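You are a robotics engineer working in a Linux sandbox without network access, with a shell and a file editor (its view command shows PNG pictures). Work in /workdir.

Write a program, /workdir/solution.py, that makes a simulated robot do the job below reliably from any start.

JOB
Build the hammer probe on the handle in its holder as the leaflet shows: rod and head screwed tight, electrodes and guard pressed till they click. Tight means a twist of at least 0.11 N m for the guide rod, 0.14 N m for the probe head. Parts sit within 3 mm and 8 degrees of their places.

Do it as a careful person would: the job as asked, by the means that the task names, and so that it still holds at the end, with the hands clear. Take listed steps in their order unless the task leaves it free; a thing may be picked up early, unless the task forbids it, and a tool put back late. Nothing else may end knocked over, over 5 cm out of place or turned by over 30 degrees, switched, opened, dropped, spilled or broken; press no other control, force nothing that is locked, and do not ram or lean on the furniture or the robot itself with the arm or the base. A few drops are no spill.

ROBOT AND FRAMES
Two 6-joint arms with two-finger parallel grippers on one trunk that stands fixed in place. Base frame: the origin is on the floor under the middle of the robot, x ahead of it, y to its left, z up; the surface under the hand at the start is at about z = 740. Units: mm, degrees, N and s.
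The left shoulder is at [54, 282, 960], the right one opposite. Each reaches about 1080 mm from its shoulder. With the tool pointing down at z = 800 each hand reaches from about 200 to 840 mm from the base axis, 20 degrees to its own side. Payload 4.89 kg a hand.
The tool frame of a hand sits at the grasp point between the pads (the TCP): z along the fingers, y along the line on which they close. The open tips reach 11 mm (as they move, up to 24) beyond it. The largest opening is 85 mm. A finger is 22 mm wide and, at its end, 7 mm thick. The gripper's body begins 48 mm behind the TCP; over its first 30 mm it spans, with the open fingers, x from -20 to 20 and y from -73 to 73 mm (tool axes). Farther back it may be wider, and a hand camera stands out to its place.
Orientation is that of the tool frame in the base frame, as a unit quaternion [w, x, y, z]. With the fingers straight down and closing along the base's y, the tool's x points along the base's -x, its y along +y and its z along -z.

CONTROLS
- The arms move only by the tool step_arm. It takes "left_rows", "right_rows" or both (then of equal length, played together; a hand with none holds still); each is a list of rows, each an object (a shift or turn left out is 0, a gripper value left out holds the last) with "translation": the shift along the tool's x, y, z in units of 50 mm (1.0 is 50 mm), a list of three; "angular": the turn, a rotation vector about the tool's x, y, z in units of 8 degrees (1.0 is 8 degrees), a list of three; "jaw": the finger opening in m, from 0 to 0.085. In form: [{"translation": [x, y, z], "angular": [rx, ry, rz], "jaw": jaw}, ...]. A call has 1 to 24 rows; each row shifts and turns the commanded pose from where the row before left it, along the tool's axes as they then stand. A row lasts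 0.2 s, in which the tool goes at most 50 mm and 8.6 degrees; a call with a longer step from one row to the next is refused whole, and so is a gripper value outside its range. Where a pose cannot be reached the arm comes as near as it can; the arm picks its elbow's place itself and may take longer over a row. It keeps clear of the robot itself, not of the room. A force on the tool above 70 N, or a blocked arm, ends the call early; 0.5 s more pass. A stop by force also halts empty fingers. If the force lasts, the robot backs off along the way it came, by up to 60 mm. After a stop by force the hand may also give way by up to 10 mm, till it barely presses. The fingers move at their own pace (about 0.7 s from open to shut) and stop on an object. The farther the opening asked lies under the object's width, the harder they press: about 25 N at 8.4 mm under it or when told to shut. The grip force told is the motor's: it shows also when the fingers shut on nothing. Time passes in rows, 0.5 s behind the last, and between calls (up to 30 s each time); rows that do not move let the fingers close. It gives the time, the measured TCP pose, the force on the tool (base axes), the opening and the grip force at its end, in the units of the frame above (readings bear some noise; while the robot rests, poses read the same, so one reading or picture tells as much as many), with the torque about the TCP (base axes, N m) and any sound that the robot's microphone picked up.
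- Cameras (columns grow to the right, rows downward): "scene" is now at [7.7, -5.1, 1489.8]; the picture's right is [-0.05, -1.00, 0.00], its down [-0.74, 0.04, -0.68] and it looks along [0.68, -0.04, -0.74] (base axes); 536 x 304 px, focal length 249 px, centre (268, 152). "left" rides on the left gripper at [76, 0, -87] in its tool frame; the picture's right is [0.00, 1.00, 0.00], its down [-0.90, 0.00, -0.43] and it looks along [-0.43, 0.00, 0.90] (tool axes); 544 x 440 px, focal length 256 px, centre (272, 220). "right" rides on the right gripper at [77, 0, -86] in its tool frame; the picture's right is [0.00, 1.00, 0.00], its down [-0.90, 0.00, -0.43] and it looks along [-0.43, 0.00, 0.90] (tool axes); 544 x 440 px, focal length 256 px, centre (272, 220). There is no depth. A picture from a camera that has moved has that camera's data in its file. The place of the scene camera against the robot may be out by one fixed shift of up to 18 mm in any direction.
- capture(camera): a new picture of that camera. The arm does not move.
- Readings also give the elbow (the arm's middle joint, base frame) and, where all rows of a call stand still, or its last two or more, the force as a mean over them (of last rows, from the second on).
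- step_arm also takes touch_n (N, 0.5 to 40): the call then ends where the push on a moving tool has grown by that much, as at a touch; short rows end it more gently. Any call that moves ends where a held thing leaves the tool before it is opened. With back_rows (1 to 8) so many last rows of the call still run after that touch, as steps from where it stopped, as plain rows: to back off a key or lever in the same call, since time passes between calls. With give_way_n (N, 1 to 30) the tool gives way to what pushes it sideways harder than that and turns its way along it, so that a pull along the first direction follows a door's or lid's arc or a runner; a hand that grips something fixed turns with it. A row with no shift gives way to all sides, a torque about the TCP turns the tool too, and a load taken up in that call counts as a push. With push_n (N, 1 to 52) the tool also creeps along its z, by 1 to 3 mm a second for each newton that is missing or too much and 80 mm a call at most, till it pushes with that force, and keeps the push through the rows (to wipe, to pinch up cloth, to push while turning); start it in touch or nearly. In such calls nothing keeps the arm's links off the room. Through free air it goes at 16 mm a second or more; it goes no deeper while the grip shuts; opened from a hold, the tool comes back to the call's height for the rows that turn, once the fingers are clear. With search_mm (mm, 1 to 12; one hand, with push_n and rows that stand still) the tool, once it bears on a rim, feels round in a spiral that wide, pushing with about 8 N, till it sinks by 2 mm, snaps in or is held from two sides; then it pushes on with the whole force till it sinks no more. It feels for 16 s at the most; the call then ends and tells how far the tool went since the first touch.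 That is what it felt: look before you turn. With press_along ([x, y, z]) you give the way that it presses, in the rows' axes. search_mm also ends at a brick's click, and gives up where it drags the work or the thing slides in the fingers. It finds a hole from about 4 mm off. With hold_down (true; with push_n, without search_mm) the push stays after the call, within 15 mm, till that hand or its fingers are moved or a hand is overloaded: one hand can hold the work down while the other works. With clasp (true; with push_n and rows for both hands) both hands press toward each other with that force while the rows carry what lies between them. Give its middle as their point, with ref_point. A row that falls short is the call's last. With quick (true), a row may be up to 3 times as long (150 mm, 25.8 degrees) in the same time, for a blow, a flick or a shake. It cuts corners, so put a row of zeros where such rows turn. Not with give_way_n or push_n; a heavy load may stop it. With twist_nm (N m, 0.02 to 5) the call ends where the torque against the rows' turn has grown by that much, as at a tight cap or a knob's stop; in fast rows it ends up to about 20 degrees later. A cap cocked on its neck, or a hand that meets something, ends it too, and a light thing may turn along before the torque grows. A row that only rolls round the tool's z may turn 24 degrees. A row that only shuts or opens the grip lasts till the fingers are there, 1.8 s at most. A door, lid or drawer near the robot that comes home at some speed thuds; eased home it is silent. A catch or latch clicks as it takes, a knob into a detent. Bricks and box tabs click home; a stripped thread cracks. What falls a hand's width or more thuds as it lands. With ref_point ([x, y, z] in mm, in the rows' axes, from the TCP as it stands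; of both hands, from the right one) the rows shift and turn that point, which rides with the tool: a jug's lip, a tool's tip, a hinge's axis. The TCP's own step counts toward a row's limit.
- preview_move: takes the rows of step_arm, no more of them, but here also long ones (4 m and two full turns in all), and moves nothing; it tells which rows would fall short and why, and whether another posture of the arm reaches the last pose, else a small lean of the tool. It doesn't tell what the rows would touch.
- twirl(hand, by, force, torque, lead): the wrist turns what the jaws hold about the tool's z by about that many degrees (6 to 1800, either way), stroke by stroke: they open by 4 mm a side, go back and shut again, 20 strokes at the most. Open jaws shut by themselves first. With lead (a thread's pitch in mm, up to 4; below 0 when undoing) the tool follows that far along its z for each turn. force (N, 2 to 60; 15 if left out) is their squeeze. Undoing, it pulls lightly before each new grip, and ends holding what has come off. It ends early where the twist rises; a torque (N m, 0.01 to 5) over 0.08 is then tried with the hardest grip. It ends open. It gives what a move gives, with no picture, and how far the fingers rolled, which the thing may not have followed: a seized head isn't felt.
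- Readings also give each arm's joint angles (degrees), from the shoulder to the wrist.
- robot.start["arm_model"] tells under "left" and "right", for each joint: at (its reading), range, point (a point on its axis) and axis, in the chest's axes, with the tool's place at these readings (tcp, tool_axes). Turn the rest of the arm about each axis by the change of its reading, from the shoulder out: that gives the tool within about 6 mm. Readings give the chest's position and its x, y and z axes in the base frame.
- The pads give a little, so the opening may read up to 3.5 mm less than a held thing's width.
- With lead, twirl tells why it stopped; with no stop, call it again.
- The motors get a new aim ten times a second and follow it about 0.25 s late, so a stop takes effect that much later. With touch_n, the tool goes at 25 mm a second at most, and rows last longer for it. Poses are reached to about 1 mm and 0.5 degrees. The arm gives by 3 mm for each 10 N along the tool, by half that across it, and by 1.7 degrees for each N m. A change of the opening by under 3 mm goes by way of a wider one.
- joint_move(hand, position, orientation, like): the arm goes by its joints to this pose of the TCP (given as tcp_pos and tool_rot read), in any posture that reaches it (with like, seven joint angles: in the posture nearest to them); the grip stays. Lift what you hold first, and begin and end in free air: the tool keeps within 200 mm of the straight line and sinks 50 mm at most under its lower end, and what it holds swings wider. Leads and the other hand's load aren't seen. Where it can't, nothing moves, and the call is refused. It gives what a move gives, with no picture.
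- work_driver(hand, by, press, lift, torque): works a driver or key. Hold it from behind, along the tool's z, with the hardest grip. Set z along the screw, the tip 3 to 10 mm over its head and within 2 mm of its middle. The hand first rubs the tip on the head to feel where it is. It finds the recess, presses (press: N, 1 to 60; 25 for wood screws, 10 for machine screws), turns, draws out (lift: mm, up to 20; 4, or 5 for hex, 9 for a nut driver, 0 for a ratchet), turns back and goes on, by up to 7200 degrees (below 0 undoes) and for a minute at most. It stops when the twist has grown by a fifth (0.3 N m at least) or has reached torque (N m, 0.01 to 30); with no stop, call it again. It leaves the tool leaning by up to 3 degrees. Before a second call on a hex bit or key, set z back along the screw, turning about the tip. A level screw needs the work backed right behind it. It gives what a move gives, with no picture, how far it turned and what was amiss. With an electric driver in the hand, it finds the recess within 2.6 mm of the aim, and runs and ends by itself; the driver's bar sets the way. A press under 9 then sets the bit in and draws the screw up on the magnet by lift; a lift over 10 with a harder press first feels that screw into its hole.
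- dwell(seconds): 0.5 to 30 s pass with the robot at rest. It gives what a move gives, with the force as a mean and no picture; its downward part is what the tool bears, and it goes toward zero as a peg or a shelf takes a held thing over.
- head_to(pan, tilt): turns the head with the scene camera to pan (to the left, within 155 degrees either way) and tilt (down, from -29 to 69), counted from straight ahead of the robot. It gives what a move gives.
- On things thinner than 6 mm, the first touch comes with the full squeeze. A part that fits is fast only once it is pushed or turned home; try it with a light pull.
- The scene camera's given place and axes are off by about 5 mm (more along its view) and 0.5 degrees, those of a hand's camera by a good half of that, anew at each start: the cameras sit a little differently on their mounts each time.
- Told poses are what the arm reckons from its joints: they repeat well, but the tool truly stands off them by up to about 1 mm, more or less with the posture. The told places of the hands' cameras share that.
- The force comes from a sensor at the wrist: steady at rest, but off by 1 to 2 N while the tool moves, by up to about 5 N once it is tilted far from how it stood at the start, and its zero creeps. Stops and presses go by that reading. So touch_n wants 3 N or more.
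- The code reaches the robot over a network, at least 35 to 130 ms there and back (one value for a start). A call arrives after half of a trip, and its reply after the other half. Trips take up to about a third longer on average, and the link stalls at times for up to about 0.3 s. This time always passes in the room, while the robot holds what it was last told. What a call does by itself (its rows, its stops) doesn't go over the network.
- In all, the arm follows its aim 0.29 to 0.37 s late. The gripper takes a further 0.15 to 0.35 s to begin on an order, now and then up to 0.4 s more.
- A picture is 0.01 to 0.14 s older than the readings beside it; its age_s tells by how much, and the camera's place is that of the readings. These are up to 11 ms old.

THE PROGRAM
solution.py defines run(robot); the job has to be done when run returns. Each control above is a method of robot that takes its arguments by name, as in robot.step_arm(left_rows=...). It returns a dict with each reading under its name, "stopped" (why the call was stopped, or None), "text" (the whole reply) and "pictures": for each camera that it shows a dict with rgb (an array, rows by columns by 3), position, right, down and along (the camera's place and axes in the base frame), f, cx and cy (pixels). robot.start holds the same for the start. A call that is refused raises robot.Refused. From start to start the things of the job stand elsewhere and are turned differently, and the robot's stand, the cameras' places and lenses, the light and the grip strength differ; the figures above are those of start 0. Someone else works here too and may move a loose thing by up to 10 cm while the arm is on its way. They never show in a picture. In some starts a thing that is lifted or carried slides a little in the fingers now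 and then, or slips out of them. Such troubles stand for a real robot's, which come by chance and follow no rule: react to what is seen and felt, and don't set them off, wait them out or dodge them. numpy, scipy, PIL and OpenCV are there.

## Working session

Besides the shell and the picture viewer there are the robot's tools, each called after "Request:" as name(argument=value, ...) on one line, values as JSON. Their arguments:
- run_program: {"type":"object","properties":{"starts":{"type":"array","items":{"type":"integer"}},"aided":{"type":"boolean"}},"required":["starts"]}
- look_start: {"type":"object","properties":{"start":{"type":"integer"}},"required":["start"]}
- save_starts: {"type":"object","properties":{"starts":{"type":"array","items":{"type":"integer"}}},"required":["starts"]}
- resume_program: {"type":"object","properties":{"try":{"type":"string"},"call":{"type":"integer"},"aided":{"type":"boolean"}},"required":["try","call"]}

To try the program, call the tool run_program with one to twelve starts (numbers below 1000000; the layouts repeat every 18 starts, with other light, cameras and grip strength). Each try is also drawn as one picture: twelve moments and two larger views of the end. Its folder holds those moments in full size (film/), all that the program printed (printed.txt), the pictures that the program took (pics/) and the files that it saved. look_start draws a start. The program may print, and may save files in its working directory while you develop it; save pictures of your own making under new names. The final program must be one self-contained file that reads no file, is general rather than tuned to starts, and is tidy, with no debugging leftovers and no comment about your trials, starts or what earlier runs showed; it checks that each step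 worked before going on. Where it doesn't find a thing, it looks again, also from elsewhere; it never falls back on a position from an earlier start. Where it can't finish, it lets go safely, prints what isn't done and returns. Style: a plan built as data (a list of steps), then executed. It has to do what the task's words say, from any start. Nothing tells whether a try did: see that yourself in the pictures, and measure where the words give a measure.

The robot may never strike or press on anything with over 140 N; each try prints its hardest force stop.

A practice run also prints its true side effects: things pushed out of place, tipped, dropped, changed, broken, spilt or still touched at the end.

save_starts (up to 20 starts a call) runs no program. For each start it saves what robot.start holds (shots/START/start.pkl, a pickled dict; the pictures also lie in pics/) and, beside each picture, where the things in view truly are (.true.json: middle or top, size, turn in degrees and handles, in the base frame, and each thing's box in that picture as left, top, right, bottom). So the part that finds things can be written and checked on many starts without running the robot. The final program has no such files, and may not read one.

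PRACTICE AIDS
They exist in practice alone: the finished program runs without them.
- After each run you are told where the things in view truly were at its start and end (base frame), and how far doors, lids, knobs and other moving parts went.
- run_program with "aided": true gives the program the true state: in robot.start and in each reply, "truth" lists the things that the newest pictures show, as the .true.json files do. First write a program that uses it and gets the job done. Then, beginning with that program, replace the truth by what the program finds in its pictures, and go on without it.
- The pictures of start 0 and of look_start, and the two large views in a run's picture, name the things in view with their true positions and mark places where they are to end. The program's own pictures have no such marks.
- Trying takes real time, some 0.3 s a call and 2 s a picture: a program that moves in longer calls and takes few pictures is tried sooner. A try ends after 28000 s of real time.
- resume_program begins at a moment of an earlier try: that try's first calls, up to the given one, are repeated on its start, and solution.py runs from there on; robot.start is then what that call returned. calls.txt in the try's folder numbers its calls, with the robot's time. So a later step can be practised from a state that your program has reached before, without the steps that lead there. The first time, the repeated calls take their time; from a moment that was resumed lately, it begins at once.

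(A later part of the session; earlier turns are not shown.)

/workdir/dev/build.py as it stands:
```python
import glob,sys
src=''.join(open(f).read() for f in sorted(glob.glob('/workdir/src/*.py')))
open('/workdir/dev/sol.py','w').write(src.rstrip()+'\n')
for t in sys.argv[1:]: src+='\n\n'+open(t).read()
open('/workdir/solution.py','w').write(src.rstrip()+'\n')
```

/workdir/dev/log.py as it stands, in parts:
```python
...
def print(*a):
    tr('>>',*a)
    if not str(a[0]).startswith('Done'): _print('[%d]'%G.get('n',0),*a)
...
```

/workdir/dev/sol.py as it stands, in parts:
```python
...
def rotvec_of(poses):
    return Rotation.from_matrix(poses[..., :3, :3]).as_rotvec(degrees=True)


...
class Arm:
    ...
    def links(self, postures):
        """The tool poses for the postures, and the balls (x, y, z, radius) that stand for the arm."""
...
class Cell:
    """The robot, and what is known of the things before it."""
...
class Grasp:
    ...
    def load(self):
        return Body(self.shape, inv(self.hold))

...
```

Request:
run_program(starts=[52,53,54,55,56,57,58,59,60,61], aided=true)

```text
start 52: the program ran to its end; ended at 893 s after 518 calls; force stops 0; side effects: none; picture: runs/024_start52/film.png
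truly, at the start (base frame, mm): rubber buffer middle [667.0, -143.0, 755.0], turned -155.0 degrees; rubber buffer middle [879.0, -38.0, 746.0], turned 93.0 degrees; slide weight middle [513.0, 168.0, 780.0], turned 154.0 degrees; guide rod middle [589.0, 143.0, 771.0], turned 0.0 degrees; probe head middle [842.0, 15.0, 763.0], turned 100.0 degrees; electrode middle [615.0, -110.0, 771.0], turned -55.0 degrees; electrode middle [696.0, -217.0, 771.0], turned -46.0 degrees; electrode guard middle [840.0, -302.0, 777.0], turned -7.0 degrees; red long-sleeved top middle [750.0, 398.0, 768.0], its own corners (two of the hem, then the upper outer ends) [[763.0, 314.0, 744.0], [719.0, 323.0, 741.0], [677.0, 402.0, 755.0], [748.0, 458.0, 755.0]], the middle of its top edge [669.0, 419.0, 753.0], 15% lying open; folded teal t-shirt middle [623.0, -458.0, 771.0], turned -89.0 degrees; folded teal t-shirt middle [616.0, -453.0, 750.0], turned -91.0 degrees; yellow t-shirt middle [843.0, -445.0, 769.0], its own corners (two of the hem, then the upper outer ends) [[892.0, -465.0, 742.0], [826.0, -460.0, 741.0], [758.0, -466.0, 741.0], [909.0, -407.0, 741.0]], the middle of its top edge [789.0, -430.0, 762.0], 20% lying open; probe handle middle [710.0, -20.0, 788.0], turned -90.0 degrees; hammer probe parts board middle [680.0, -20.0, 761.0], turned -90.0 degrees
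truly, at the end (base frame, mm): rubber buffer middle [711.0, -20.0, 920.0], turned -146.0 degrees; rubber buffer middle [711.0, -21.0, 846.0], turned 99.0 degrees; slide weight middle [711.0, -20.0, 883.0], turned 136.0 degrees; guide rod middle [711.0, -20.0, 884.0], turned 73.0 degrees; probe head middle [711.0, -20.0, 954.0], turned -17.0 degrees; electrode middle [723.0, -24.0, 982.0], turned -31.0 degrees; electrode middle [699.0, -17.0, 982.0], turned -84.0 degrees; electrode guard middle [711.0, -20.0, 983.0], turned 21.0 degrees; folded teal t-shirt middle [623.0, -458.0, 771.0], turned -89.0 degrees; folded teal t-shirt middle [616.0, -453.0, 750.0], turned -91.0 degrees; red long-sleeved top middle [750.0, 398.0, 768.0], its own corners (two of the hem, then the upper outer ends) [[763.0, 314.0, 744.0], [719.0, 323.0, 741.0], [677.0, 402.0, 755.0], [748.0, 458.0, 755.0]], the middle of its top edge [669.0, 419.0, 753.0], 15% lying open
[48] FAULT guide rod [-121.  163.   28.]
[155] Setback (slide the first buffer onto the rod): the buffer has moved
[280] FAULT probe head [132.  35.  21.]
[370] FAULT electrode [-95. -90.  76.]
[372] Setback (press the first electrode into the head): the electrode slipped out of the right hand
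[433] FAULT electrode [  4. -38. 282.]
[435] Setback (press the second electrode into the head): the electrode slipped out of the right hand
sim 893 real 2005 cpu 42 calls 518

start 53: the program ran to its end; ended at 1016 s after 588 calls; force stops 0; side effects: none; picture: runs/024_start53/film.png
truly, at the start (base frame, mm): rubber buffer middle [604.0, 20.0, 755.0], turned -118.0 degrees; rubber buffer middle [503.0, -33.0, 752.0], turned -95.0 degrees; slide weight middle [648.0, 343.0, 780.0], turned -147.0 degrees; guide rod middle [589.0, 293.0, 771.0], turned 0.0 degrees; probe head middle [789.0, 74.0, 763.0], turned 45.0 degrees; electrode middle [841.0, -29.0, 771.0], turned 57.0 degrees; electrode middle [493.0, 211.0, 762.0], turned -28.0 degrees; electrode guard middle [673.0, 204.0, 777.0], turned 30.0 degrees; red long-sleeved top middle [750.0, 548.0, 768.0], its own corners (two of the hem, then the upper outer ends) [[763.0, 464.0, 744.0], [719.0, 473.0, 741.0], [677.0, 552.0, 755.0], [748.0, 608.0, 755.0]], the middle of its top edge [669.0, 569.0, 753.0], 15% lying open; probe handle middle [710.0, 130.0, 788.0], turned -90.0 degrees; folded teal t-shirt middle [623.0, -308.0, 771.0], turned -89.0 degrees; hammer probe parts board middle [680.0, 130.0, 761.0], turned -90.0 degrees; folded teal t-shirt middle [617.0, -302.0, 750.0], turned -91.0 degrees
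truly, at the end (base frame, mm): rubber buffer middle [710.0, 130.0, 920.0], turned 8.0 degrees; slide weight middle [711.0, 130.0, 883.0], turned -172.0 degrees; guide rod middle [710.0, 130.0, 884.0], turned 93.0 degrees; probe head middle [710.0, 130.0, 954.0], turned -72.0 degrees; electrode guard middle [710.0, 130.0, 983.0], turned 56.0 degrees; folded teal t-shirt middle [623.0, -308.0, 771.0], turned -89.0 degrees; folded teal t-shirt middle [617.0, -302.0, 750.0], turned -91.0 degrees; red long-sleeved top middle [750.0, 548.0, 768.0], its own corners (two of the hem, then the upper outer ends) [[763.0, 464.0, 744.0], [719.0, 473.0, 741.0], [677.0, 552.0, 755.0], [748.0, 608.0, 755.0]], the middle of its top edge [669.0, 569.0, 753.0], 15% lying open; probe handle middle [710.0, 130.0, 788.0], turned -90.0 degrees; hammer probe parts board middle [680.0, 130.0, 761.0], turned -90.0 degrees
[145] FAULT buffer [-105. -111.   85.]
[147] Setback (slide the first buffer onto the rod): the buffer slipped out of the left hand
[245] FAULT buffer [-207. -163.   57.]
[247] Setback (slide the second buffer onto the rod): the buffer slipped out of the right hand
[396] FAULT electrode [  4. -11. 255.]
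[398] Setback (press the first electrode into the head): the electrode slipped out of the right hand
[445] FAULT electrode [ -9.   9. 286.]
[447] Setback (press the second electrode into the head): the electrode slipped out of the left hand
[475] Setback (press the second electrode into the head): neither hand can get at the electrode
[536] FAULT guard [-120.   11.  108.]
[538] Setback (press the guard onto the head): the guard slipped out of the left hand
sim 1016 real 2126 cpu 60 calls 588

start 54: the program ran to its end; ended at 1871 s after 1072 calls; force stops 0; side effects: none; picture: runs/024_start54/film.png
truly, at the start (base frame, mm): rubber buffer middle [520.0, 53.0, 755.0], turned -22.0 degrees; rubber buffer middle [744.0, -243.0, 755.0], turned -27.0 degrees; slide weight middle [783.0, 93.0, 780.0], turned 144.0 degrees; guide rod middle [589.0, 193.0, 771.0], turned 0.0 degrees; probe head middle [763.0, 162.0, 763.0], turned 96.0 degrees; electrode middle [800.0, 27.0, 771.0], turned 33.0 degrees; electrode middle [588.0, -78.0, 771.0], turned 41.0 degrees; electrode guard middle [864.0, 56.0, 774.0], turned -30.0 degrees; folded teal t-shirt middle [623.0, -408.0, 771.0], turned -89.0 degrees; folded teal t-shirt middle [617.0, -403.0, 750.0], turned -91.0 degrees; probe handle middle [710.0, 30.0, 788.0], turned -90.0 degrees; yellow t-shirt middle [843.0, -395.0, 769.0], its own corners (two of the hem, then the upper outer ends) [[892.0, -415.0, 742.0], [826.0, -410.0, 741.0], [758.0, -416.0, 741.0], [909.0, -357.0, 741.0]], the middle of its top edge [789.0, -380.0, 762.0], 20% lying open; hammer probe parts board middle [680.0, 30.0, 761.0], turned -90.0 degrees
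truly, at the end (base frame, mm): rubber buffer middle [711.0, 30.0, 846.0], turned -38.0 degrees; rubber buffer middle [711.0, 30.0, 920.0], turned -19.0 degrees; slide weight middle [711.0, 30.0, 883.0], turned 133.0 degrees; guide rod middle [711.0, 30.0, 884.0], turned 73.0 degrees; probe head middle [711.0, 30.0, 954.0], turned -151.0 degrees; electrode guard middle [711.0, 30.0, 983.0], turned -11.0 degrees; folded teal t-shirt middle [623.0, -408.0, 771.0], turned -89.0 degrees; folded teal t-shirt middle [617.0, -403.0, 750.0], turned -91.0 degrees; red long-sleeved top middle [750.0, 448.0, 768.0], its own corners (two of the hem, then the upper outer ends) [[763.0, 364.0, 744.0], [719.0, 373.0, 741.0], [677.0, 452.0, 755.0], [748.0, 508.0, 755.0]], the middle of its top edge [669.0, 469.0, 753.0], 15% lying open; yellow t-shirt middle [843.0, -395.0, 769.0], its own corners (two of the hem, then the upper outer ends) [[892.0, -415.0, 742.0], [826.0, -410.0, 741.0], [758.0, -416.0, 741.0], [909.0, -357.0, 741.0]], the middle of its top edge [789.0, -380.0, 762.0], 20% lying open
[48] FAULT guide rod [-121.  163.   24.]
[342] FAULT electrode [91. -3. 33.]
[344] Setback (press the first electrode into the head): the electrode slipped out of the left hand
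[417] FAULT electrode [-10.  -4. 264.]
[419] Setback (press the second electrode into the head): the electrode slipped out of the right hand
[450] Setback (press the second electrode into the head): the electrode is not fast in its place
[600] Setback (press the guard onto the head): the guard does not go on
[723] Setback (press the guard onto the head): the guard does not go on
[846] Setback (press the guard onto the head): the guard does not go on
[969] Setback (press the guard onto the head): the guard does not go on
sim 1871 real 3835 cpu 54 calls 1072

start 55: the program ran to its end; ended at 1035 s after 558 calls; force stops 0; side effects: none; picture: runs/024_start55/film.png
truly, at the start (base frame, mm): rubber buffer middle [725.0, 215.0, 755.0], turned -51.0 degrees; rubber buffer middle [569.0, -195.0, 755.0], turned -140.0 degrees; slide weight middle [841.0, 123.0, 780.0], turned 118.0 degrees; guide rod middle [639.0, 143.0, 771.0], turned 0.0 degrees; probe head middle [789.0, -177.0, 763.0], turned 86.0 degrees; electrode middle [771.0, 69.0, 771.0], turned 175.0 degrees; electrode middle [906.0, -274.0, 762.0], turned 129.0 degrees; electrode guard middle [696.0, -119.0, 777.0], turned 101.0 degrees; folded teal t-shirt middle [673.0, -458.0, 771.0], turned -89.0 degrees; probe handle middle [760.0, -20.0, 788.0], turned -90.0 degrees; red long-sleeved top middle [800.0, 398.0, 768.0], its own corners (two of the hem, then the upper outer ends) [[813.0, 314.0, 744.0], [769.0, 323.0, 741.0], [727.0, 402.0, 755.0], [798.0, 458.0, 755.0]], the middle of its top edge [719.0, 419.0, 753.0], 15% lying open; folded teal t-shirt middle [666.0, -453.0, 750.0], turned -91.0 degrees; hammer probe parts board middle [730.0, -20.0, 761.0], turned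 -90.0 degrees
truly, at the end (base frame, mm): rubber buffer middle [759.0, -20.0, 920.0], turned -132.0 degrees; slide weight middle [759.0, -20.0, 883.0], turned 105.0 degrees; probe head middle [759.0, -20.0, 954.0], turned -37.0 degrees; electrode middle [769.0, -28.0, 982.0], turned 168.0 degrees; electrode middle [749.0, -13.0, 982.0], turned -146.0 degrees; electrode guard middle [759.0, -20.0, 983.0], turned 109.0 degrees; folded teal t-shirt middle [673.0, -458.0, 771.0], turned -89.0 degrees; folded teal t-shirt middle [666.0, -453.0, 750.0], turned -91.0 degrees; red long-sleeved top middle [800.0, 398.0, 768.0], its own corners (two of the hem, then the upper outer ends) [[813.0, 314.0, 744.0], [769.0, 323.0, 741.0], [727.0, 402.0, 755.0], [798.0, 458.0, 755.0]], the middle of its top edge [719.0, 419.0, 753.0], 15% lying open
[154] FAULT buffer [-35. 235.  17.]
[156] Setback (slide the first buffer onto the rod): the buffer slipped out of the left hand
[221] FAULT slide weight [ 82. 142.  42.]
[262] FAULT buffer [ -1.   1. 238.]
[264] Setback (slide the second buffer onto the rod): the buffer slipped out of the right hand
[295] FAULT probe head [  29. -157.   82.]
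[297] Setback (screw the probe head onto the rod): the probe head slipped out of the right hand
[435] FAULT electrode [ 39. -54. 269.]
[437] Setback (press the second electrode into the head): the electrode slipped out of the right hand
[458] Setback (press the second electrode into the head): the electrode is not where it was
[477] Setback (press the second electrode into the head): the electrode is not where it was
sim 1035 real 2164 cpu 49 calls 558

start 56: the program ran to its end; ended at 1025 s after 574 calls; force stops 0; side effects: none; picture: runs/024_start56/film.png
truly, at the start (base frame, mm): rubber buffer middle [682.0, 262.0, 755.0], turned 149.0 degrees; rubber buffer middle [836.0, -27.0, 755.0], turned 33.0 degrees; slide weight middle [598.0, 37.0, 780.0], turned 86.0 degrees; guide rod middle [589.0, 243.0, 771.0], turned 0.0 degrees; probe head middle [740.0, -97.0, 763.0], turned -4.0 degrees; electrode middle [556.0, -114.0, 771.0], turned 146.0 degrees; electrode middle [569.0, -56.0, 771.0], turned 111.0 degrees; electrode guard middle [498.0, -112.0, 775.0], turned 82.0 degrees; folded teal t-shirt middle [623.0, -358.0, 771.0], turned -89.0 degrees; folded teal t-shirt middle [617.0, -353.0, 750.0], turned -91.0 degrees; probe handle middle [710.0, 80.0, 788.0], turned -90.0 degrees; hammer probe parts board middle [680.0, 80.0, 761.0], turned -90.0 degrees; red long-sleeved top middle [750.0, 498.0, 768.0], its own corners (two of the hem, then the upper outer ends) [[763.0, 414.0, 744.0], [719.0, 423.0, 741.0], [677.0, 502.0, 755.0], [748.0, 558.0, 755.0]], the middle of its top edge [669.0, 519.0, 753.0], 15% lying open
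truly, at the end (base frame, mm): rubber buffer middle [710.0, 80.0, 920.0], turned 137.0 degrees; slide weight middle [710.0, 80.0, 883.0], turned 79.0 degrees; guide rod middle [710.0, 80.0, 884.0], turned 88.0 degrees; probe head middle [710.0, 80.0, 954.0], turned -69.0 degrees; electrode guard middle [710.0, 80.0, 983.0], turned 93.0 degrees; folded teal t-shirt middle [623.0, -358.0, 771.0], turned -89.0 degrees; folded teal t-shirt middle [617.0, -353.0, 750.0], turned -91.0 degrees; red long-sleeved top middle [750.0, 498.0, 768.0], its own corners (two of the hem, then the upper outer ends) [[763.0, 414.0, 744.0], [719.0, 423.0, 741.0], [677.0, 502.0, 755.0], [748.0, 558.0, 755.0]], the middle of its top edge [669.0, 519.0, 753.0], 15% lying open; probe handle middle [710.0, 80.0, 788.0], turned -90.0 degrees; yellow t-shirt middle [843.0, -345.0, 769.0], its own corners (two of the hem, then the upper outer ends) [[892.0, -365.0, 742.0], [826.0, -360.0, 741.0], [758.0, -366.0, 741.0], [909.0, -307.0, 741.0]], the middle of its top edge [789.0, -330.0, 762.0], 20% lying open
[49] FAULT guide rod [-89.  25. 121.]
[51] Setback (screw the guide rod into the handle): the guide rod slipped out of the left hand
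[242] FAULT slide weight [ -0.   0. 254.]
[244] Setback (slide the weight onto the rod): the slide weight slipped out of the left hand
[274] Setback (slide the second buffer onto the rod): the buffer slipped out of the left hand
[336] FAULT probe head [  30. -177.   55.]
[338] Setback (screw the probe head onto the rod): the probe head slipped out of the right hand
[450] FAULT electrode [  4. -12. 267.]
[452] Setback (press the first electrode into the head): the electrode slipped out of the right hand
[537] FAULT guard [ -0.   0. 304.]
[539] Setback (press the guard onto the head): the guard slipped out of the right hand
sim 1024 real 2164 cpu 54 calls 574

start 57: the program ran to its end; ended at 826 s after 453 calls; force stops 2, the hardest at 94 N; side effects: none; picture: runs/024_start57/film.png
truly, at the start (base frame, mm): rubber buffer middle [672.0, -22.0, 755.0], turned -80.0 degrees; rubber buffer middle [846.0, 23.0, 755.0], turned -104.0 degrees; slide weight middle [729.0, 170.0, 780.0], turned 110.0 degrees; guide rod middle [589.0, 43.0, 771.0], turned 0.0 degrees; probe head middle [885.0, -207.0, 754.0], turned 131.0 degrees; electrode middle [726.0, -420.0, 771.0], turned 103.0 degrees; electrode middle [792.0, -151.0, 771.0], turned -33.0 degrees; electrode guard middle [612.0, -158.0, 777.0], turned 145.0 degrees; probe handle middle [710.0, -120.0, 788.0], turned -90.0 degrees; hammer probe parts board middle [680.0, -120.0, 761.0], turned -90.0 degrees; folded teal t-shirt middle [623.0, -558.0, 771.0], turned -89.0 degrees; folded teal t-shirt middle [616.0, -553.0, 750.0], turned -91.0 degrees; red long-sleeved top middle [750.0, 298.0, 768.0], its own corners (two of the hem, then the upper outer ends) [[763.0, 214.0, 744.0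], [719.0, 223.0, 741.0], [677.0, 302.0, 755.0], [748.0, 358.0, 755.0]], the middle of its top edge [669.0, 319.0, 753.0], 15% lying open
truly, at the end (base frame, mm): rubber buffer middle [709.0, -121.0, 846.0], turned -118.0 degrees; rubber buffer middle [709.0, -121.0, 920.0], turned -121.0 degrees; slide weight middle [709.0, -121.0, 883.0], turned 77.0 degrees; guide rod middle [709.0, -121.0, 884.0], turned 77.0 degrees; probe head middle [709.0, -121.0, 954.0], turned -53.0 degrees; electrode middle [725.0, -421.0, 771.0], turned 103.0 degrees; electrode middle [561.0, -70.0, 771.0], turned 15.0 degrees; electrode guard middle [611.0, -159.0, 777.0], turned 145.0 degrees; folded teal t-shirt middle [623.0, -558.0, 771.0], turned -89.0 degrees; folded teal t-shirt middle [616.0, -553.0, 750.0], turned -91.0 degrees; red long-sleeved top middle [750.0, 298.0, 768.0], its own corners (two of the hem, then the upper outer ends) [[763.0, 214.0, 744.0], [719.0, 223.0, 741.0], [677.0, 302.0, 755.0], [748.0, 358.0, 755.0]], the middle of its top edge [669.0, 319.0, 753.0], 15% lying open; probe handle middle [709.0, -121.0, 788.0], turned -89.0 degrees; hammer probe parts board middle [679.0, -121.0, 761.0], turned -90.0 degrees
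[181] FAULT slide weight [ 50. 167. 173.]
[183] Setback (slide the weight onto the rod): the slide weight slipped out of the left hand
[362] FAULT electrode [ 81. -30. 196.]
[364] Setback (press the first electrode into the head): the electrode slipped out of the right hand
[399] Setback (press the first electrode into the head): the left arm did not get where it was sent
[401] Setback (press the first electrode into the head): the left arm was stopped: stopped in row 5 (left hand): the force on the tool passed its limit at 94 N (the readings are from after the stop) (hand on the other arm); the commanded pose is now the measured one
[411] Setback (press the first electrode into the head): the left arm did not get where it was sent
[420] Setback (press the first electrode into the head): the left arm did not get where it was sent
[429] Setback (press the first electrode into the head): the left arm did not get where it was sent
[431] Setback (press the first electrode into the head): the left arm was stopped: stopped in row 4 (left hand): the force on the tool passed its limit at 81 N (the readings are from after the stop) (hand on the other arm); the commanded pose is now the measured one
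[441] Setback (press the first electrode into the head): the left arm did not get where it was sent
[453] Not done: press the first electrode into the head
[453] Not done: press the second electrode into the head
[453] Not done: press the guard onto the head
sim 826 real 1780 cpu 35 calls 453

start 58: the program ran to its end; ended at 961 s after 539 calls; force stops 0; side effects: none; picture: runs/024_start58/film.png
truly, at the start (base frame, mm): rubber buffer middle [567.0, -153.0, 755.0], turned -44.0 degrees; rubber buffer middle [792.0, -43.0, 755.0], turned 40.0 degrees; slide weight middle [679.0, 124.0, 780.0], turned 50.0 degrees; guide rod middle [589.0, 143.0, 771.0], turned 0.0 degrees; probe head middle [823.0, 149.0, 763.0], turned 100.0 degrees; electrode middle [779.0, -140.0, 771.0], turned 110.0 degrees; electrode middle [692.0, -167.0, 771.0], turned 46.0 degrees; electrode guard middle [583.0, -46.0, 777.0], turned -36.0 degrees; folded teal t-shirt middle [623.0, -458.0, 771.0], turned -89.0 degrees; probe handle middle [710.0, -20.0, 788.0], turned -90.0 degrees; folded teal t-shirt middle [616.0, -453.0, 750.0], turned -91.0 degrees; yellow t-shirt middle [843.0, -445.0, 769.0], its own corners (two of the hem, then the upper outer ends) [[892.0, -465.0, 742.0], [826.0, -460.0, 741.0], [758.0, -466.0, 741.0], [909.0, -407.0, 741.0]], the middle of its top edge [789.0, -430.0, 762.0], 20% lying open; hammer probe parts board middle [680.0, -20.0, 761.0], turned -90.0 degrees; red long-sleeved top middle [750.0, 398.0, 768.0], its own corners (two of the hem, then the upper outer ends) [[763.0, 314.0, 744.0], [719.0, 323.0, 741.0], [677.0, 402.0, 755.0], [748.0, 458.0, 755.0]], the middle of its top edge [669.0, 419.0, 753.0], 15%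 lying open
truly, at the end (base frame, mm): rubber buffer middle [710.0, -21.0, 920.0], turned -39.0 degrees; rubber buffer middle [710.0, -20.0, 846.0], turned 30.0 degrees; slide weight middle [711.0, -20.0, 883.0], turned 44.0 degrees; guide rod middle [710.0, -20.0, 884.0], turned 50.0 degrees; probe head middle [710.0, -20.0, 954.0], turned -149.0 degrees; electrode middle [721.0, -14.0, 982.0], turned 125.0 degrees; electrode middle [700.0, -26.0, 982.0], turned -92.0 degrees; electrode guard middle [710.0, -20.0, 983.0], turned -126.0 degrees; folded teal t-shirt middle [623.0, -458.0, 771.0], turned -89.0 degrees; folded teal t-shirt middle [616.0, -453.0, 750.0], turned -91.0 degrees; red long-sleeved top middle [750.0, 398.0, 768.0], its own corners (two of the hem, then the upper outer ends) [[763.0, 314.0, 744.0], [719.0, 323.0, 741.0], [677.0, 402.0, 755.0], [748.0, 458.0, 755.0]], the middle of its top edge [669.0, 419.0, 753.0], 15% lying open
[48] FAULT guide rod [-121.  163.   27.]
[50] Setback (screw the guide rod into the handle): the guide rod slipped out of the left hand
[393] FAULT electrode [ -17. -148.   76.]
[395] Setback (press the second electrode into the head): the electrode slipped out of the right hand
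[431] Setback (press the second electrode into the head): the electrode has shifted in the hand
[485] FAULT guard [-52.   8. 303.]
[487] Setback (press the guard onto the head): the guard slipped out of the right hand
sim 961 real 2127 cpu 53 calls 539

start 59: the program ran to its end; ended at 1133 s after 589 calls; force stops 0; side effects: none; picture: runs/024_start59/film.png
truly, at the start (base frame, mm): rubber buffer middle [595.0, 14.0, 755.0], turned 179.0 degrees; rubber buffer middle [575.0, -219.0, 755.0], turned -139.0 degrees; slide weight middle [933.0, 117.0, 771.0], turned 40.0 degrees; guide rod middle [639.0, 143.0, 771.0], turned 0.0 degrees; probe head middle [771.0, -172.0, 763.0], turned 89.0 degrees; electrode middle [657.0, -295.0, 771.0], turned 81.0 degrees; electrode guard middle [627.0, -154.0, 777.0], turned 144.0 degrees; folded teal t-shirt middle [673.0, -458.0, 771.0], turned -89.0 degrees; folded teal t-shirt middle [667.0, -452.0, 750.0], turned -91.0 degrees; probe handle middle [760.0, -20.0, 788.0], turned -90.0 degrees; hammer probe parts board middle [730.0, -20.0, 761.0], turned -90.0 degrees; red long-sleeved top middle [800.0, 398.0, 768.0], its own corners (two of the hem, then the upper outer ends) [[813.0, 314.0, 744.0], [769.0, 323.0, 741.0], [727.0, 402.0, 755.0], [798.0, 458.0, 755.0]], the middle of its top edge [719.0, 419.0, 753.0], 15% lying open; yellow t-shirt middle [894.0, -445.0, 769.0], its own corners (two of the hem, then the upper outer ends) [[942.0, -465.0, 742.0], [876.0, -459.0, 741.0], [808.0, -465.0, 741.0], [959.0, -407.0, 741.0]], the middle of its top edge [839.0, -430.0, 762.0], 20% lying open
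truly, at the end (base frame, mm): rubber buffer middle [760.0, -20.0, 846.0], turned -179.0 degrees; rubber buffer middle [760.0, -20.0, 920.0], turned -125.0 degrees; slide weight middle [760.0, -20.0, 883.0], turned 57.0 degrees; guide rod middle [760.0, -20.0, 884.0], turned 75.0 degrees; probe head middle [760.0, -20.0, 954.0], turned -27.0 degrees; electrode middle [978.0, -104.0, 746.0], turned 57.0 degrees; electrode middle [771.0, -26.0, 982.0], turned 99.0 degrees; electrode guard middle [627.0, -154.0, 777.0], turned 144.0 degrees; folded teal t-shirt middle [673.0, -458.0, 771.0], turned -89.0 degrees; folded teal t-shirt middle [667.0, -452.0, 750.0], turned -91.0 degrees; red long-sleeved top middle [800.0, 398.0, 768.0], its own corners (two of the hem, then the upper outer ends) [[813.0, 314.0, 744.0], [769.0, 323.0, 741.0], [727.0, 402.0, 755.0], [798.0, 458.0, 755.0]], the middle of its top edge [719.0, 419.0, 753.0], 15% lying open
[40] Setback (screw the guide rod into the handle): neither hand can get at the guide rod
[373] FAULT electrode [143. -98. 122.]
[375] Setback (press the first electrode into the head): the electrode slipped out of the right hand
[396] Setback (press the first electrode into the head): neither hand can get at the electrode
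[448] Setback (press the second electrode into the head): neither hand can get at the electrode
[467] Setback (press the second electrode into the head): neither hand can get at the electrode
[487] Setback (press the second electrode into the head): neither hand can get at the electrode
[507] Setback (press the second electrode into the head): neither hand can get at the electrode
[527] Setback (press the second electrode into the head): neither hand can get at the electrode
[547] Setback (press the second electrode into the head): neither hand can get at the electrode
[567] Setback (press the second electrode into the head): neither hand can get at the electrode
[587] Setback (press the second electrode into the head): neither hand can get at the electrode
[589] Not done: press the second electrode into the head
[589] Not done: press the guard onto the head
sim 1132 real 2255 cpu 94 calls 589

start 60: the program ran to its end; ended at 856 s after 481 calls; force stops 0; side effects: none; picture: runs/024_start60/film.png
truly, at the start (base frame, mm): rubber buffer middle [642.0, -18.0, 755.0], turned -163.0 degrees; rubber buffer middle [802.0, 6.0, 755.0], turned -173.0 degrees; slide weight middle [801.0, 265.0, 780.0], turned 150.0 degrees; guide rod middle [589.0, 243.0, 771.0], turned 0.0 degrees; probe head middle [533.0, 1.0, 763.0], turned 83.0 degrees; electrode middle [584.0, 92.0, 771.0], turned 94.0 degrees; electrode middle [810.0, -202.0, 771.0], turned 43.0 degrees; electrode guard middle [630.0, 66.0, 777.0], turned -94.0 degrees; folded teal t-shirt middle [623.0, -358.0, 771.0], turned -89.0 degrees; folded teal t-shirt middle [617.0, -353.0, 750.0], turned -91.0 degrees; yellow t-shirt middle [843.0, -345.0, 769.0], its own corners (two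 of the hem, then the upper outer ends) [[892.0, -365.0, 742.0], [826.0, -360.0, 741.0], [758.0, -366.0, 741.0], [909.0, -307.0, 741.0]], the middle of its top edge [789.0, -330.0, 762.0], 20% lying open; probe handle middle [710.0, 80.0, 788.0], turned -90.0 degrees; hammer probe parts board middle [680.0, 80.0, 761.0], turned -90.0 degrees; red long-sleeved top middle [750.0, 498.0, 768.0], its own corners (two of the hem, then the upper outer ends) [[763.0, 414.0, 744.0], [719.0, 423.0, 741.0], [677.0, 502.0, 755.0], [748.0, 558.0, 755.0]], the middle of its top edge [669.0, 519.0, 753.0], 15% lying open
truly, at the end (base frame, mm): rubber buffer middle [709.0, 80.0, 920.0], turned -158.0 degrees; slide weight middle [709.0, 80.0, 883.0], turned 141.0 degrees; guide rod middle [709.0, 80.0, 884.0], turned 92.0 degrees; probe head middle [709.0, 80.0, 954.0], turned -96.0 degrees; electrode guard middle [709.0, 80.0, 983.0], turned -83.0 degrees; folded teal t-shirt middle [623.0, -358.0, 771.0], turned -89.0 degrees; folded teal t-shirt middle [617.0, -353.0, 750.0], turned -91.0 degrees; red long-sleeved top middle [750.0, 498.0, 768.0], its own corners (two of the hem, then the upper outer ends) [[763.0, 414.0, 744.0], [719.0, 423.0, 741.0], [677.0, 502.0, 755.0], [748.0, 558.0, 755.0]], the middle of its top edge [669.0, 519.0, 753.0], 15% lying open; probe handle middle [709.0, 80.0, 788.0], turned -90.0 degrees; yellow t-shirt middle [843.0, -345.0, 769.0], its own corners (two of the hem, then the upper outer ends) [[892.0, -365.0, 742.0], [826.0, -360.0, 741.0], [758.0, -366.0, 741.0], [909.0, -307.0, 741.0]], the middle of its top edge [789.0, -330.0, 762.0], 20% lying open
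[395] FAULT electrode [  99. -283.   89.]
[397] Setback (press the second electrode into the head): the electrode slipped out of the right hand
[455] FAULT guard [-80. -12.  40.]
sim 856 real 2007 cpu 34 calls 481

start 61: the program ran to its end; ended at 828 s after 487 calls; force stops 0; side effects: none; picture: runs/024_start61/film.png
truly, at the start (base frame, mm): rubber buffer middle [857.0, -148.0, 752.0], turned -23.0 degrees; rubber buffer middle [819.0, -291.0, 755.0], turned -60.0 degrees; slide weight middle [530.0, 59.0, 780.0], turned -121.0 degrees; guide rod middle [589.0, 143.0, 771.0], turned 0.0 degrees; probe head middle [841.0, -24.0, 763.0], turned 160.0 degrees; electrode middle [501.0, -110.0, 762.0], turned 78.0 degrees; electrode middle [603.0, -99.0, 771.0], turned 157.0 degrees; electrode guard middle [757.0, -208.0, 777.0], turned 30.0 degrees; folded teal t-shirt middle [623.0, -458.0, 771.0], turned -89.0 degrees; folded teal t-shirt middle [616.0, -453.0, 750.0], turned -91.0 degrees; yellow t-shirt middle [843.0, -445.0, 769.0], its own corners (two of the hem, then the upper outer ends) [[892.0, -465.0, 742.0], [826.0, -460.0, 741.0], [758.0, -466.0, 741.0], [909.0, -407.0, 741.0]], the middle of its top edge [789.0, -430.0, 762.0], 20% lying open; red long-sleeved top middle [750.0, 398.0, 768.0], its own corners (two of the hem, then the upper outer ends) [[763.0, 314.0, 744.0], [719.0, 323.0, 741.0], [677.0, 402.0, 755.0], [748.0, 458.0, 755.0]], the middle of its top edge [669.0, 419.0, 753.0], 15% lying open; probe handle middle [710.0, -20.0, 788.0], turned -90.0 degrees
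truly, at the end (base frame, mm): rubber buffer middle [709.0, -21.0, 846.0], turned -50.0 degrees; rubber buffer middle [710.0, -21.0, 920.0], turned -43.0 degrees; slide weight middle [709.0, -21.0, 883.0], turned -115.0 degrees; guide rod middle [709.0, -21.0, 884.0], turned 73.0 degrees; probe head middle [709.0, -21.0, 954.0], turned 44.0 degrees; electrode middle [700.0, -29.0, 982.0], turned -73.0 degrees; electrode middle [718.0, -12.0, 982.0], turned 148.0 degrees; electrode guard middle [709.0, -21.0, 983.0], turned 43.0 degrees; folded teal t-shirt middle [623.0, -458.0, 771.0], turned -89.0 degrees; folded teal t-shirt middle [616.0, -453.0, 750.0], turned -91.0 degrees; red long-sleeved top middle [750.0, 398.0, 768.0], its own corners (two of the hem, then the upper outer ends) [[763.0, 314.0, 744.0], [719.0, 323.0, 741.0], [677.0, 402.0, 755.0], [748.0, 458.0, 755.0]], the middle of its top edge [669.0, 419.0, 753.0], 15% lying open
[192] FAULT slide weight [  0.  -0. 255.]
[194] Setback (slide the weight onto the rod): the slide weight slipped out of the left hand
[337] FAULT electrode [-107.  -79.   34.]
[339] Setback (press the first electrode into the head): the electrode slipped out of the right hand
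[399] FAULT electrode [-11.  -9. 306.]
[401] Setback (press the second electrode into the head): the electrode slipped out of the right hand
sim 828 real 1890 cpu 37 calls 487
```

```bash
cd /workdir && awk '$1>=388 && $1<=412' runs/024_start57/trace.txt | cut -c1-200; cat > /tmp/t.py <<'EOF'
import pickle,numpy as np
R=pickle.load(open('/workdir/runs/024_start57/rec.pkl','rb'))['rec']
for n,k,a,o in R:
    if 392<=n<=401 and k=='step_arm':
        print(n,[ (kk,len(v)) for kk,v in a.items() if 'rows' in kk],o['left_tcp_pos'],o['left_joint angles'],'| R',o['right_tcp_pos'],o['right_joint angles'])
        print('    ',[l[:400] for l in o['text'].splitlines() if not l.startswith(('left_','right_','chest','head ','t:'))])
EOF
dev/py /tmp/t.py
```

```text
388 705 refine confirm electrode [388] score 0.39 moved [-0.4, 0.0, -0.1] 0.8 err[-0.6, -0.6, 0.3] tilt 1/0 yaw 0/1.0
388 705 refine confirm electrode [383, 385, 388] score 0.40 moved [-0.1, -0.2, 0.3] 0.3 err[-0.3, -0.8, 0.7] tilt 1/0 yaw 0/1.0
389 706    r 3   p [790.5, -153.8, 826.1] F [0.1, -0.3, 0.1] Tz 0.02 oF [1.1, -0.2, -0.2] -0.02 gap 30.0 0.1 
390 709    r 9 {'touch_n': 7}  p [790.6, -151.6, 786.3] F [-0.3, -0.6, 0.0] Tz 0.03 oF [0.6, -0.3, -0.3] -0.02 gap 30.0 0.0 
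391 709 refine confirm electrode [391] score 0.30 moved [-0.2, -0.1, -0.2] 0.6 err[-0.5, -0.8, 0.6] tilt 1/0 yaw 0/1.0
391 709 refine confirm electrode [383, 385, 388, 391] score 0.38 moved [-0.1, -0.2, 0.2] 0.6 err[-0.4, -1.0, 0.9] tilt 1/0 yaw 0/1.0
392 710    r 1  jaw 2.0 p [790.6, -151.6, 786.4] F [0.0, -0.5, 0.3] Tz 0.02 oF [0.6, -0.2, -0.5] -0.03 gap 12.0 36.5 
393 712    r 4   p [790.9, -151.4, 801.5] F [-0.9, -0.5, -0.8] Tz 0.01 oF [0.7, -0.5, -0.1] -0.02 gap 12.0 37.3 
394 713    r 5   p [790.4, -151.6, 866.0] F [-0.3, -0.2, -0.1] Tz 0.02 oF [0.7, 0.0, 0.1] -0.02 gap 12.0 37.2 
395 716    r 7   p [766.3, -147.3, 987.5] F [-0.3, -0.7, -1.0] Tz 0.02 oF [0.6, -0.1, 0.3] -0.02 gap 12.0 37.1 
396 717    r 5   p [715.2, -131.6, 1035.7] F [0.1, -0.8, -0.5] Tz 0.01 oF [0.7, -0.3, 0.0] -0.02 gap 12.0 36.2 
396 717 watch 
397 721    l 18   p [612.2, -110.8, 1064.9] F [1.8, -2.7, -3.3] Tz 0.42 oF [0.0, -0.7, -0.6] 0.02 gap 53.5 0.0 
398 723    l 4   p [657.8, -129.7, 1034.8] F [1.4, -3.6, -3.8] Tz 0.53 oF [-0.6, -1.1, -0.2] 0.03 gap 53.5 0.1 
399 724    l 3   p [642.5, -153.2, 1036.5] F [2.2, -2.8, -4.0] Tz 0.47 oF [-0.3, -0.6, -0.3] 0.03 gap 53.5 0.1 
399 724 >> Setback (press the first electrode into the head): the left arm did not get where it was sent
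399 724 stand_back 
400 725    l 4   p [642.6, -153.1, 1036.4] F [2.0, -2.7, -4.1] Tz 0.45 oF [-0.6, -0.7, -0.4] 0.03 gap 53.5 0.0 
401 727    l 18   p [679.9, -90.4, 1043.0] F [1.2, 1.9, -3.9] Tz 0.55 oF [0.9, -4.3, 0.6] 0.09 gap 56.5 0.0 stopped in row 5 (left hand): the force on the tool passed i
401 727 >> Setback (press the first electrode into the head): the left arm was stopped: stopped in row 5 (left hand): the force on the tool passed its limit at 94 N (the readings are from after the st
401 727 stand_back 
402 730    l 10   p [601.2, 198.6, 1101.3] F [1.6, -2.8, -2.8] Tz 0.24 oF [-0.5, -0.8, 0.2] 0.02 gap 62.0 0.1 
403 732    l 8   p [469.3, 372.3, 1031.1] F [1.3, -0.7, 0.3] Tz -0.02 oF [-0.3, -0.6, 0.0] 0.02 gap 62.0 0.1 
404 733    l 3   p [479.6, 380.1, 1029.2] F [0.4, -0.4, -0.1] Tz -0.02 oF [0.0, -1.0, 0.0] 0.03 gap 62.0 0.0 
405 735    r 5 {'touch_n': 12}  p [722.8, -114.2, 1045.0] F [-0.6, -0.2, 0.0] Tz 0.01 oF [0.7, 0.0, 0.2] -0.03 gap 12.0 37.2 
406 736    r 1   p [722.8, -114.2, 1045.0] F [-0.3, 0.1, 0.3] Tz 0.0 oF [0.8, -0.4, -0.2] -0.03 gap 12.0 37.0 
406 736 ===== press the first electrode into the head
407 737    r 3   p [714.6, -130.7, 1034.7] F [-0.1, 0.5, -1.0] Tz 0.02 oF [1.0, 0.1, 0.0] -0.03 gap 12.0 37.2 
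407 737 watch 
408 741    l 17   p [621.5, -104.6, 1070.3] F [2.0, -3.0, -3.8] Tz 0.49 oF [0.3, -0.7, -1.1] 0.02 gap 62.0 0.2 
409 742    l 4   p [621.7, -104.5, 1070.2] F [1.9, -3.1, -3.8] Tz 0.49 oF [0.4, -0.8, -1.0] 0.02 gap 62.0 0.0 
410 743    l 4   p [621.7, -104.5, 1070.2] F [1.8, -3.1, -3.9] Tz 0.48 oF [0.4, -0.3, -1.0] 0.03 gap 62.0 0.0 
411 745    l 3   p [643.0, -99.9, 1054.1] F [1.4, -4.1, -3.5] Tz 0.58 oF [0.1, -0.6, -0.8] 0.02 gap 62.0 0.1 
411 745 >> Setback (press the first electrode into the head): the left arm did not get where it was sent
411 745 stand_back 
412 748    l 11   p [625.0, 214.9, 1089.6] F [1.3, -3.0, -2.3] Tz 0.27 oF [-1.1, -0.7, -0.4] 0.02 gap 62.0 0.1 
392 [('right_rows', 1)] [479.4, 379.5, 1031.8] [-12.9, -10.5, 0.0, 115.8, 105.1, 90.1, -12.9] | R [790.6, -151.6, 786.4] [9.9, 50.5, 0.0, 70.8, 122.0, 88.9, -109.7]
     ["right joints allow a turn about the tool's z of: [280.0, -60.0]"]
393 [('right_rows', 4)] [479.4, 379.5, 1031.8] [-12.9, -10.5, 0.0, 115.8, 105.1, 90.1, -12.9] | R [790.9, -151.4, 801.5] [9.9, 49.4, 0.0, 70.4, 120.5, 88.9, -109.7]
     ["right joints allow a turn about the tool's z of: [280.0, -60.0]"]
394 [('right_rows', 5)] [479.4, 379.5, 1031.8] [-12.9, -10.5, 0.0, 115.8, 105.1, 90.1, -12.9] | R [790.4, -151.6, 866.0] [9.9, 45.2, 0.0, 67.7, 113.6, 88.9, -109.7]
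     ["right joints allow a turn about the tool's z of: [280.0, -60.0]"]
395 [('right_rows', 7)] [479.4, 379.5, 1031.8] [-12.9, -10.5, 0.0, 115.8, 105.1, 90.1, -12.9] | R [766.3, -147.3, 987.5] [10.6, 37.2, 0.0, 63.0, 100.6, 89.2, -112.5]
     ["right joints allow a turn about the tool's z of: [280.0, -60.0]"]
396 [('right_rows', 5)] [479.3, 379.5, 1031.8] [-12.9, -10.5, 0.0, 115.8, 105.1, 90.1, -12.9] | R [715.2, -131.6, 1035.7] [12.9, 30.2, 0.0, 67.0, 97.3, 89.9, -113.6]
     ["right joints allow a turn about the tool's z of: [280.0, -60.0]"]
397 [('left_rows', 18)] [612.2, -110.8, 1064.9] [49.9, 40.3, 0.0, 80.0, 160.3, 152.5, 42.7] | R [715.2, -131.8, 1035.7] [12.9, 30.2, 0.0, 67.1, 97.3, 89.9, -113.6]
     ["left hand out of reach, approached as far as the arm can: row 16 (row 16: the arm would meet the robot's body; short by 24.0 mm and 3.0 degrees)", "left joints allow a turn about the tool's z of: [130.0, 0.0]"]
398 [('left_rows', 4)] [657.8, -129.7, 1034.8] [48.1, 47.8, 0.0, 71.7, 162.0, 151.3, 39.8] | R [715.4, -131.7, 1035.7] [12.9, 30.2, 0.0, 67.0, 97.3, 89.9, -113.6]
     ["left joints allow a turn about the tool's z of: [140.0, 0.0]"]
399 [('left_rows', 3)] [642.5, -153.2, 1036.5] [50.4, 49.7, 0.0, 69.5, 163.4, 153.8, 41.5] | R [715.3, -131.7, 1035.6] [12.9, 30.2, 0.0, 67.0, 97.3, 89.9, -113.6]
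     ["left hand out of reach, approached as far as the arm can: row 2 (row 2: the arm would meet the robot's body; short by 8.0 mm and 1.0 degrees)", "left joints allow a turn about the tool's z of: [130.0, 0.0]"]
400 [('left_rows', 4)] [642.6, -153.1, 1036.4] [50.4, 49.7, 0.0, 69.5, 163.4, 153.7, 41.5] | R [715.3, -131.7, 1035.7] [12.9, 30.2, 0.0, 67.0, 97.3, 89.9, -113.6]
     ["left hand out of reach, approached as far as the arm can: row 1 (row 1: the arm would meet the robot's body; short by 33.0 mm and 0.0 degrees)", "left joints allow a turn about the tool's z of: [130.0, 0.0]"]
401 [('left_rows', 18)] [679.9, -90.4, 1043.0] [43.5, 41.7, 0.0, 76.9, 159.8, 141.7, 31.1] | R [723.9, -115.0, 1036.6] [13.7, 31.6, 0.0, 65.0, 97.8, 89.0, -112.1]
     ["left joints allow a turn about the tool's z of: [200.0, -140.0]", 'stops so far: 1, the hardest at 94 N', 'stopped in row 5 (left hand): the force on the tool passed its limit at 94 N (the readings are from after the stop) (hand on the other arm); the commanded pose is now the measured one']
```

```bash
cd /workdir && cat > dev/t_short.py <<'EOF'
import pickle,numpy as np,glob,sys,re
for d in sorted(sum((glob.glob(f'/workdir/runs/{a}_start*') for a in sys.argv[1:]),[])):
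    try: R=pickle.load(open(d+'/rec.pkl','rb'))['rec']
    except Exception: continue
    for n,k,a,o in R:
        if k=='step_arm' and 'out of reach' in o['text']:
            h='left' if 'left_rows' in a else 'right'; ot='right' if h=='left' else 'left'
            j=o[h+'_joint angles']
            print(d[-11:],n,h[0],len(a[h+'_rows']),np.round(j).astype(int).tolist(),'d',round(np.linalg.norm(np.subtract(o[h+'_tcp_pos'],o[ot+'_tcp_pos']))),re.findall(r'\((row.*?)\)',o['text'])[0][:100])
EOF
dev/py dev/t_short.py 018 019 020 021 023 024
```

```text
019_start26 369 l 5 [50, 45, 0, 75, 166, 153, 42] d 158 row 3: the arm would meet the robot's body; short by 15.0 mm and 0.0 degrees
019_start27 419 l 17 [50, 33, 0, 90, 156, 151, 46] d 131 row 14: the arm would meet the robot's body; short by 25.0 mm and 3.0 degrees
019_start27 429 l 5 [51, 41, 0, 85, 170, 154, 42] d 121 row 2: the arm would meet the robot's body; short by 29.0 mm and 0.0 degrees
024_start56 542 r 7 [28, 59, 0, 2, 61, 89, -52] d 390 row 6: joint 3 at its end (1 is at the shoulder
024_start57 397 l 18 [50, 40, 0, 80, 160, 152, 43] d 109 row 16: the arm would meet the robot's body; short by 24.0 mm and 3.0 degrees
024_start57 399 l 3 [50, 50, 0, 70, 163, 154, 42] d 76 row 2: the arm would meet the robot's body; short by 8.0 mm and 1.0 degrees
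024_start57 400 l 4 [50, 50, 0, 70, 163, 154, 42] d 76 row 1: the arm would meet the robot's body; short by 33.0 mm and 0.0 degrees
024_start57 408 l 17 [49, 41, 0, 80, 166, 152, 40] d 103 row 16: the arm would meet the robot's body; short by 12.0 mm and 2.0 degrees
024_start57 409 l 4 [49, 41, 0, 80, 166, 152, 40] d 103 row 1: the arm would meet the robot's body; short by 30.0 mm and 0.0 degrees
024_start57 410 l 4 [49, 41, 0, 80, 166, 152, 40] d 103 row 1: the arm would meet the robot's body; short by 31.0 mm and 1.0 degrees
024_start57 417 l 18 [48, 35, 0, 78, 148, 150, 42] d 122 row 15: the arm would meet the robot's body; short by 40.0 mm and 5.0 degrees
024_start57 420 l 4 [48, 43, 0, 77, 158, 150, 41] d 80 row 1: the arm would meet the robot's body; short by 18.0 mm and 3.0 degrees
024_start57 427 l 4 [50, 44, 0, 79, 170, 153, 39] d 94 row 1: the arm would meet the robot's body; short by 21.0 mm and 0.0 degrees
024_start57 429 l 4 [49, 49, 0, 72, 168, 153, 40] d 68 row 2: the arm would meet the robot's body; short by 16.0 mm and 0.0 degrees
024_start57 430 l 5 [49, 49, 0, 72, 168, 153, 40] d 68 row 1: the arm would meet the robot's body; short by 33.0 mm and 0.0 degrees
024_start57 438 l 17 [48, 41, 0, 82, 167, 151, 39] d 95 row 15: the arm would meet the robot's body; short by 18.0 mm and 2.0 degrees
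024_start57 439 l 4 [48, 41, 0, 81, 167, 151, 39] d 93 row 1: the arm would meet the robot's body; short by 24.0 mm and 0.0 degrees
024_start57 440 l 4 [48, 41, 0, 81, 167, 151, 39] d 93 row 1: the arm would meet the robot's body; short by 35.0 mm and 2.0 degrees
024_start57 442 l 4 [48, 50, 0, 75, 170, 151, 39] d 77 row 1: the arm would meet the robot's body; short by 12.0 mm and 0.0 degrees
```

```bash
cd /workdir && cat > dev/selfmap.py <<'EOF'
def run(robot):
    cell=Cell(robot); leans=[30,40,45,50,54,58,62,66,70]; shown=False
    for arm in cell.arms:
        p0=arm.posture
        for j5 in (40,100,160,220):
            for sign in (1,-1):
                out=[]
                for roll in range(-165,166,15):
                    base=np.array([p0[0]+10*arm.side,0,85,85-j5,0,roll])
                    P=[p0+(base-p0)*s for s in np.linspace(0,1,7)]+[base+(0,0,0,0,sign*l,0) for l in leans]
                    poses=arm.links(np.array(P))[0]; poses[0]=arm.pose
                    st=inv(poses[:-1])@poses[1:]
                    rows=[{'translation':(s[:3,3]/50).tolist(),'angular':(r/8).tolist()} for s,r in zip(st,rotvec_of(st))]
                    try: t=robot.preview_move(**{arm.name+'_rows':rows})['text']
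                    except robot.Refused as e: t='row 0 '+str(e)
                    m=re.search(r'rows? (\d+)',t)
                    if m and not shown: print(t[:500]); shown=True
                    out.append('..' if not m else 'xx' if int(m[1])<7 else '%d'%leans[int(m[1])-7])
                print(arm.name[0],'%3d %2d'%(j5,sign),' '.join(out))
EOF
python dev/build.py dev/selfmap.py; awk '$1>=417 && $1<=480' runs/024_start54/trace.txt | grep -v "^[0-9]* [0-9]*    [lr] [0-9]*   p" | cut -c1-190
```

```text
417 723 FAULT electrode
418 724    r 1  jaw 18.0 p [699.4, 24.6, 1029.3] F [0.3, 0.7, -0.4] Tz 0.01 oF [-0.5, 1.9, 2.7] -0.16 gap 17.7 0.0 
419 726    r 1  jaw 2.0 p [699.4, 24.7, 1029.3] F [0.3, 0.6, -0.2] Tz 0.01 oF [0.2, 2.4, 2.7] -0.27 gap 1.5 0.1 
419 726 >> Setback (press the second electrode into the head): the electrode slipped out of the right hand
419 726 stand_back 
420 729 let_go 
421 731    r 1  jaw 30.0 p [699.4, 24.7, 1029.3] F [0.2, 0.3, -0.2] Tz 0.0 oF [0.5, 0.7, -0.2] 0.0 gap 30.3 0.1 
423 737 ===== press the second electrode into the head
423 737 examine 
427 742 refine sight_probe probe [425, 427] score 0.59 moved [0.4, -0.4, -0.1] 0.0 err[-0.2, 0.6, 0.4] tilt 0/0 yaw 28/-90.0
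427 742 refine examine electrode [425, 427] merit 0.41 err[-0.3, 0.1, -0.2] tilt 1/0 yaw 28/25.0
427 742 survey 
436 755 found guard [863.6, 56.5, 775.6] err[-1.4, 0.5, 1.6] tilt 14/17 yaw 0/-30.0
436 755 missing []
436 755 take_up 
437 759 take ('left', 'electrode', 17.5, 0, np.int64(0), 9)
439 762 refine confirm electrode [439] score 0.33 moved [-0.6, 0.1, 0.1] 1.3 err[-0.9, 0.2, -0.1] tilt 1/0 yaw 28/25.0
439 762 refine confirm electrode [425, 427, 439] score 0.35 moved [-0.0, 0.0, 0.0] 0.2 err[-0.4, 0.1, -0.1] tilt 1/0 yaw 28/25.0
441 767    l 10 {'touch_n': 7}  p [700.0, 24.4, 997.1] F [-0.3, 1.1, 0.5] Tz 0.02 oF [-0.4, 0.5, -0.6] 0.0 gap 29.7 0.1 
442 767 refine confirm electrode [442] score 0.40 moved [0.1, 0.2, 0.2] 0.6 err[-0.2, 0.4, 0.1] tilt 0/0 yaw 28/25.0
442 767 refine confirm electrode [425, 427, 439, 442] score 0.37 moved [-0.1, 0.2, 0.2] 0.8 err[-0.4, 0.3, 0.0] tilt 0/0 yaw 28/25.0
443 768    l 1  jaw 2.0 p [699.8, 24.4, 997.2] F [-0.4, 1.1, 0.1] Tz 0.01 oF [-0.2, 0.1, -0.3] -0.01 gap 12.0 34.7 
444 770    l 6 {'touch_n': 4}  p [699.8, 23.8, 995.8] F [0.2, 0.4, -0.3] Tz 0.02 oF [-0.1, 0.1, -0.3] 0.0 gap 12.0 33.7 stopped in row 6 (left hand): the force on the tool changed  heard: sn
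444 770 let_go 
445 772    l 1  jaw 30.0 p [699.8, 24.8, 996.1] F [0.3, 0.6, -0.5] Tz 0.01 oF [0.0, 0.2, -0.2] 0.0 gap 30.3 0.0 
446 773 examine 
450 777 refine sight_probe probe [448, 450] score 0.57 moved [-0.1, -0.0, -0.1] 0.1 err[-0.4, 0.7, 0.3] tilt 0/0 yaw 28/-90.0
450 777 refine examine electrode [448, 450] merit 0.55 err[-0.6, 0.0, 0.3] tilt 6/0 yaw 28/25.0
450 777 >> Setback (press the second electrode into the head): the electrode is not fast in its place
450 777 stand_back 
451 781 ===== press the second electrode into the head
451 781 examine 
455 787 refine sight_probe probe [453, 455] score 0.58 moved [0.3, 0.1, -0.3] 0.1 err[-0.0, 0.7, -0.0] tilt 0/0 yaw 28/-90.0
455 787 refine examine electrode [453, 455] merit 0.47 err[-0.0, -0.1, -0.8] tilt 0/0 yaw 28/25.0
455 787 >> Done: press the second electrode into the head
455 787 ===== press the guard onto the head
455 787 survey 
464 799 found guard [863.7, 56.4, 775.4] err[-1.3, 0.4, 1.4] tilt 15/17 yaw 0/-30.0
464 799 missing []
464 799 inspect 
469 810 best_fit guard [467, 469] merit 0.44 err[-0.0, -0.0, -0.3] tilt 16/17 yaw 0/-30.0
469 810 take ('left', 'guard', 38, 24, np.int64(0), 9)
470 812    l 1  jaw 68.0 p [878.9, 62.4, 873.3] F [-0.7, 0.3, 0.6] Tz -0.02 oF [-0.1, 0.4, -0.4] -0.02 gap 68.4 0.0 
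472 814 refine confirm guard [472] score 0.52 moved [0.0, -0.1, -0.1] 0.1 err[-0.0, -0.2, -0.3] tilt 16/17 yaw 0/-30.0
472 814 refine confirm guard [467, 469, 472] score 0.52 moved [-0.0, -0.0, 0.0] 0.0 err[-0.1, -0.1, -0.3] tilt 16/17 yaw 0/-30.0
474 818    l 10 {'touch_n': 7}  p [866.2, 56.8, 793.5] F [-0.4, 0.6, -0.1] Tz -0.01 oF [0.0, 0.1, -0.3] 0.0 gap 68.4 0.2 
475 818 refine confirm guard [475] score 0.51 moved [-0.2, 0.0, 0.0] 0.1 err[-0.3, -0.1, -0.2] tilt 16/17 yaw 0/-30.0
475 818 refine confirm guard [467, 469, 472, 475] score 0.52 moved [-0.0, -0.0, -0.1] 0.0 err[-0.1, -0.1, -0.3] tilt 16/17 yaw 0/-30.0
476 820    l 1  jaw 40.0 p [866.2, 56.9, 793.6] F [-0.6, 0.9, -0.1] Tz 0.01 oF [-0.1, 0.0, 0.1] 0.0 gap 49.5 29.5 
480 828 watch 
```

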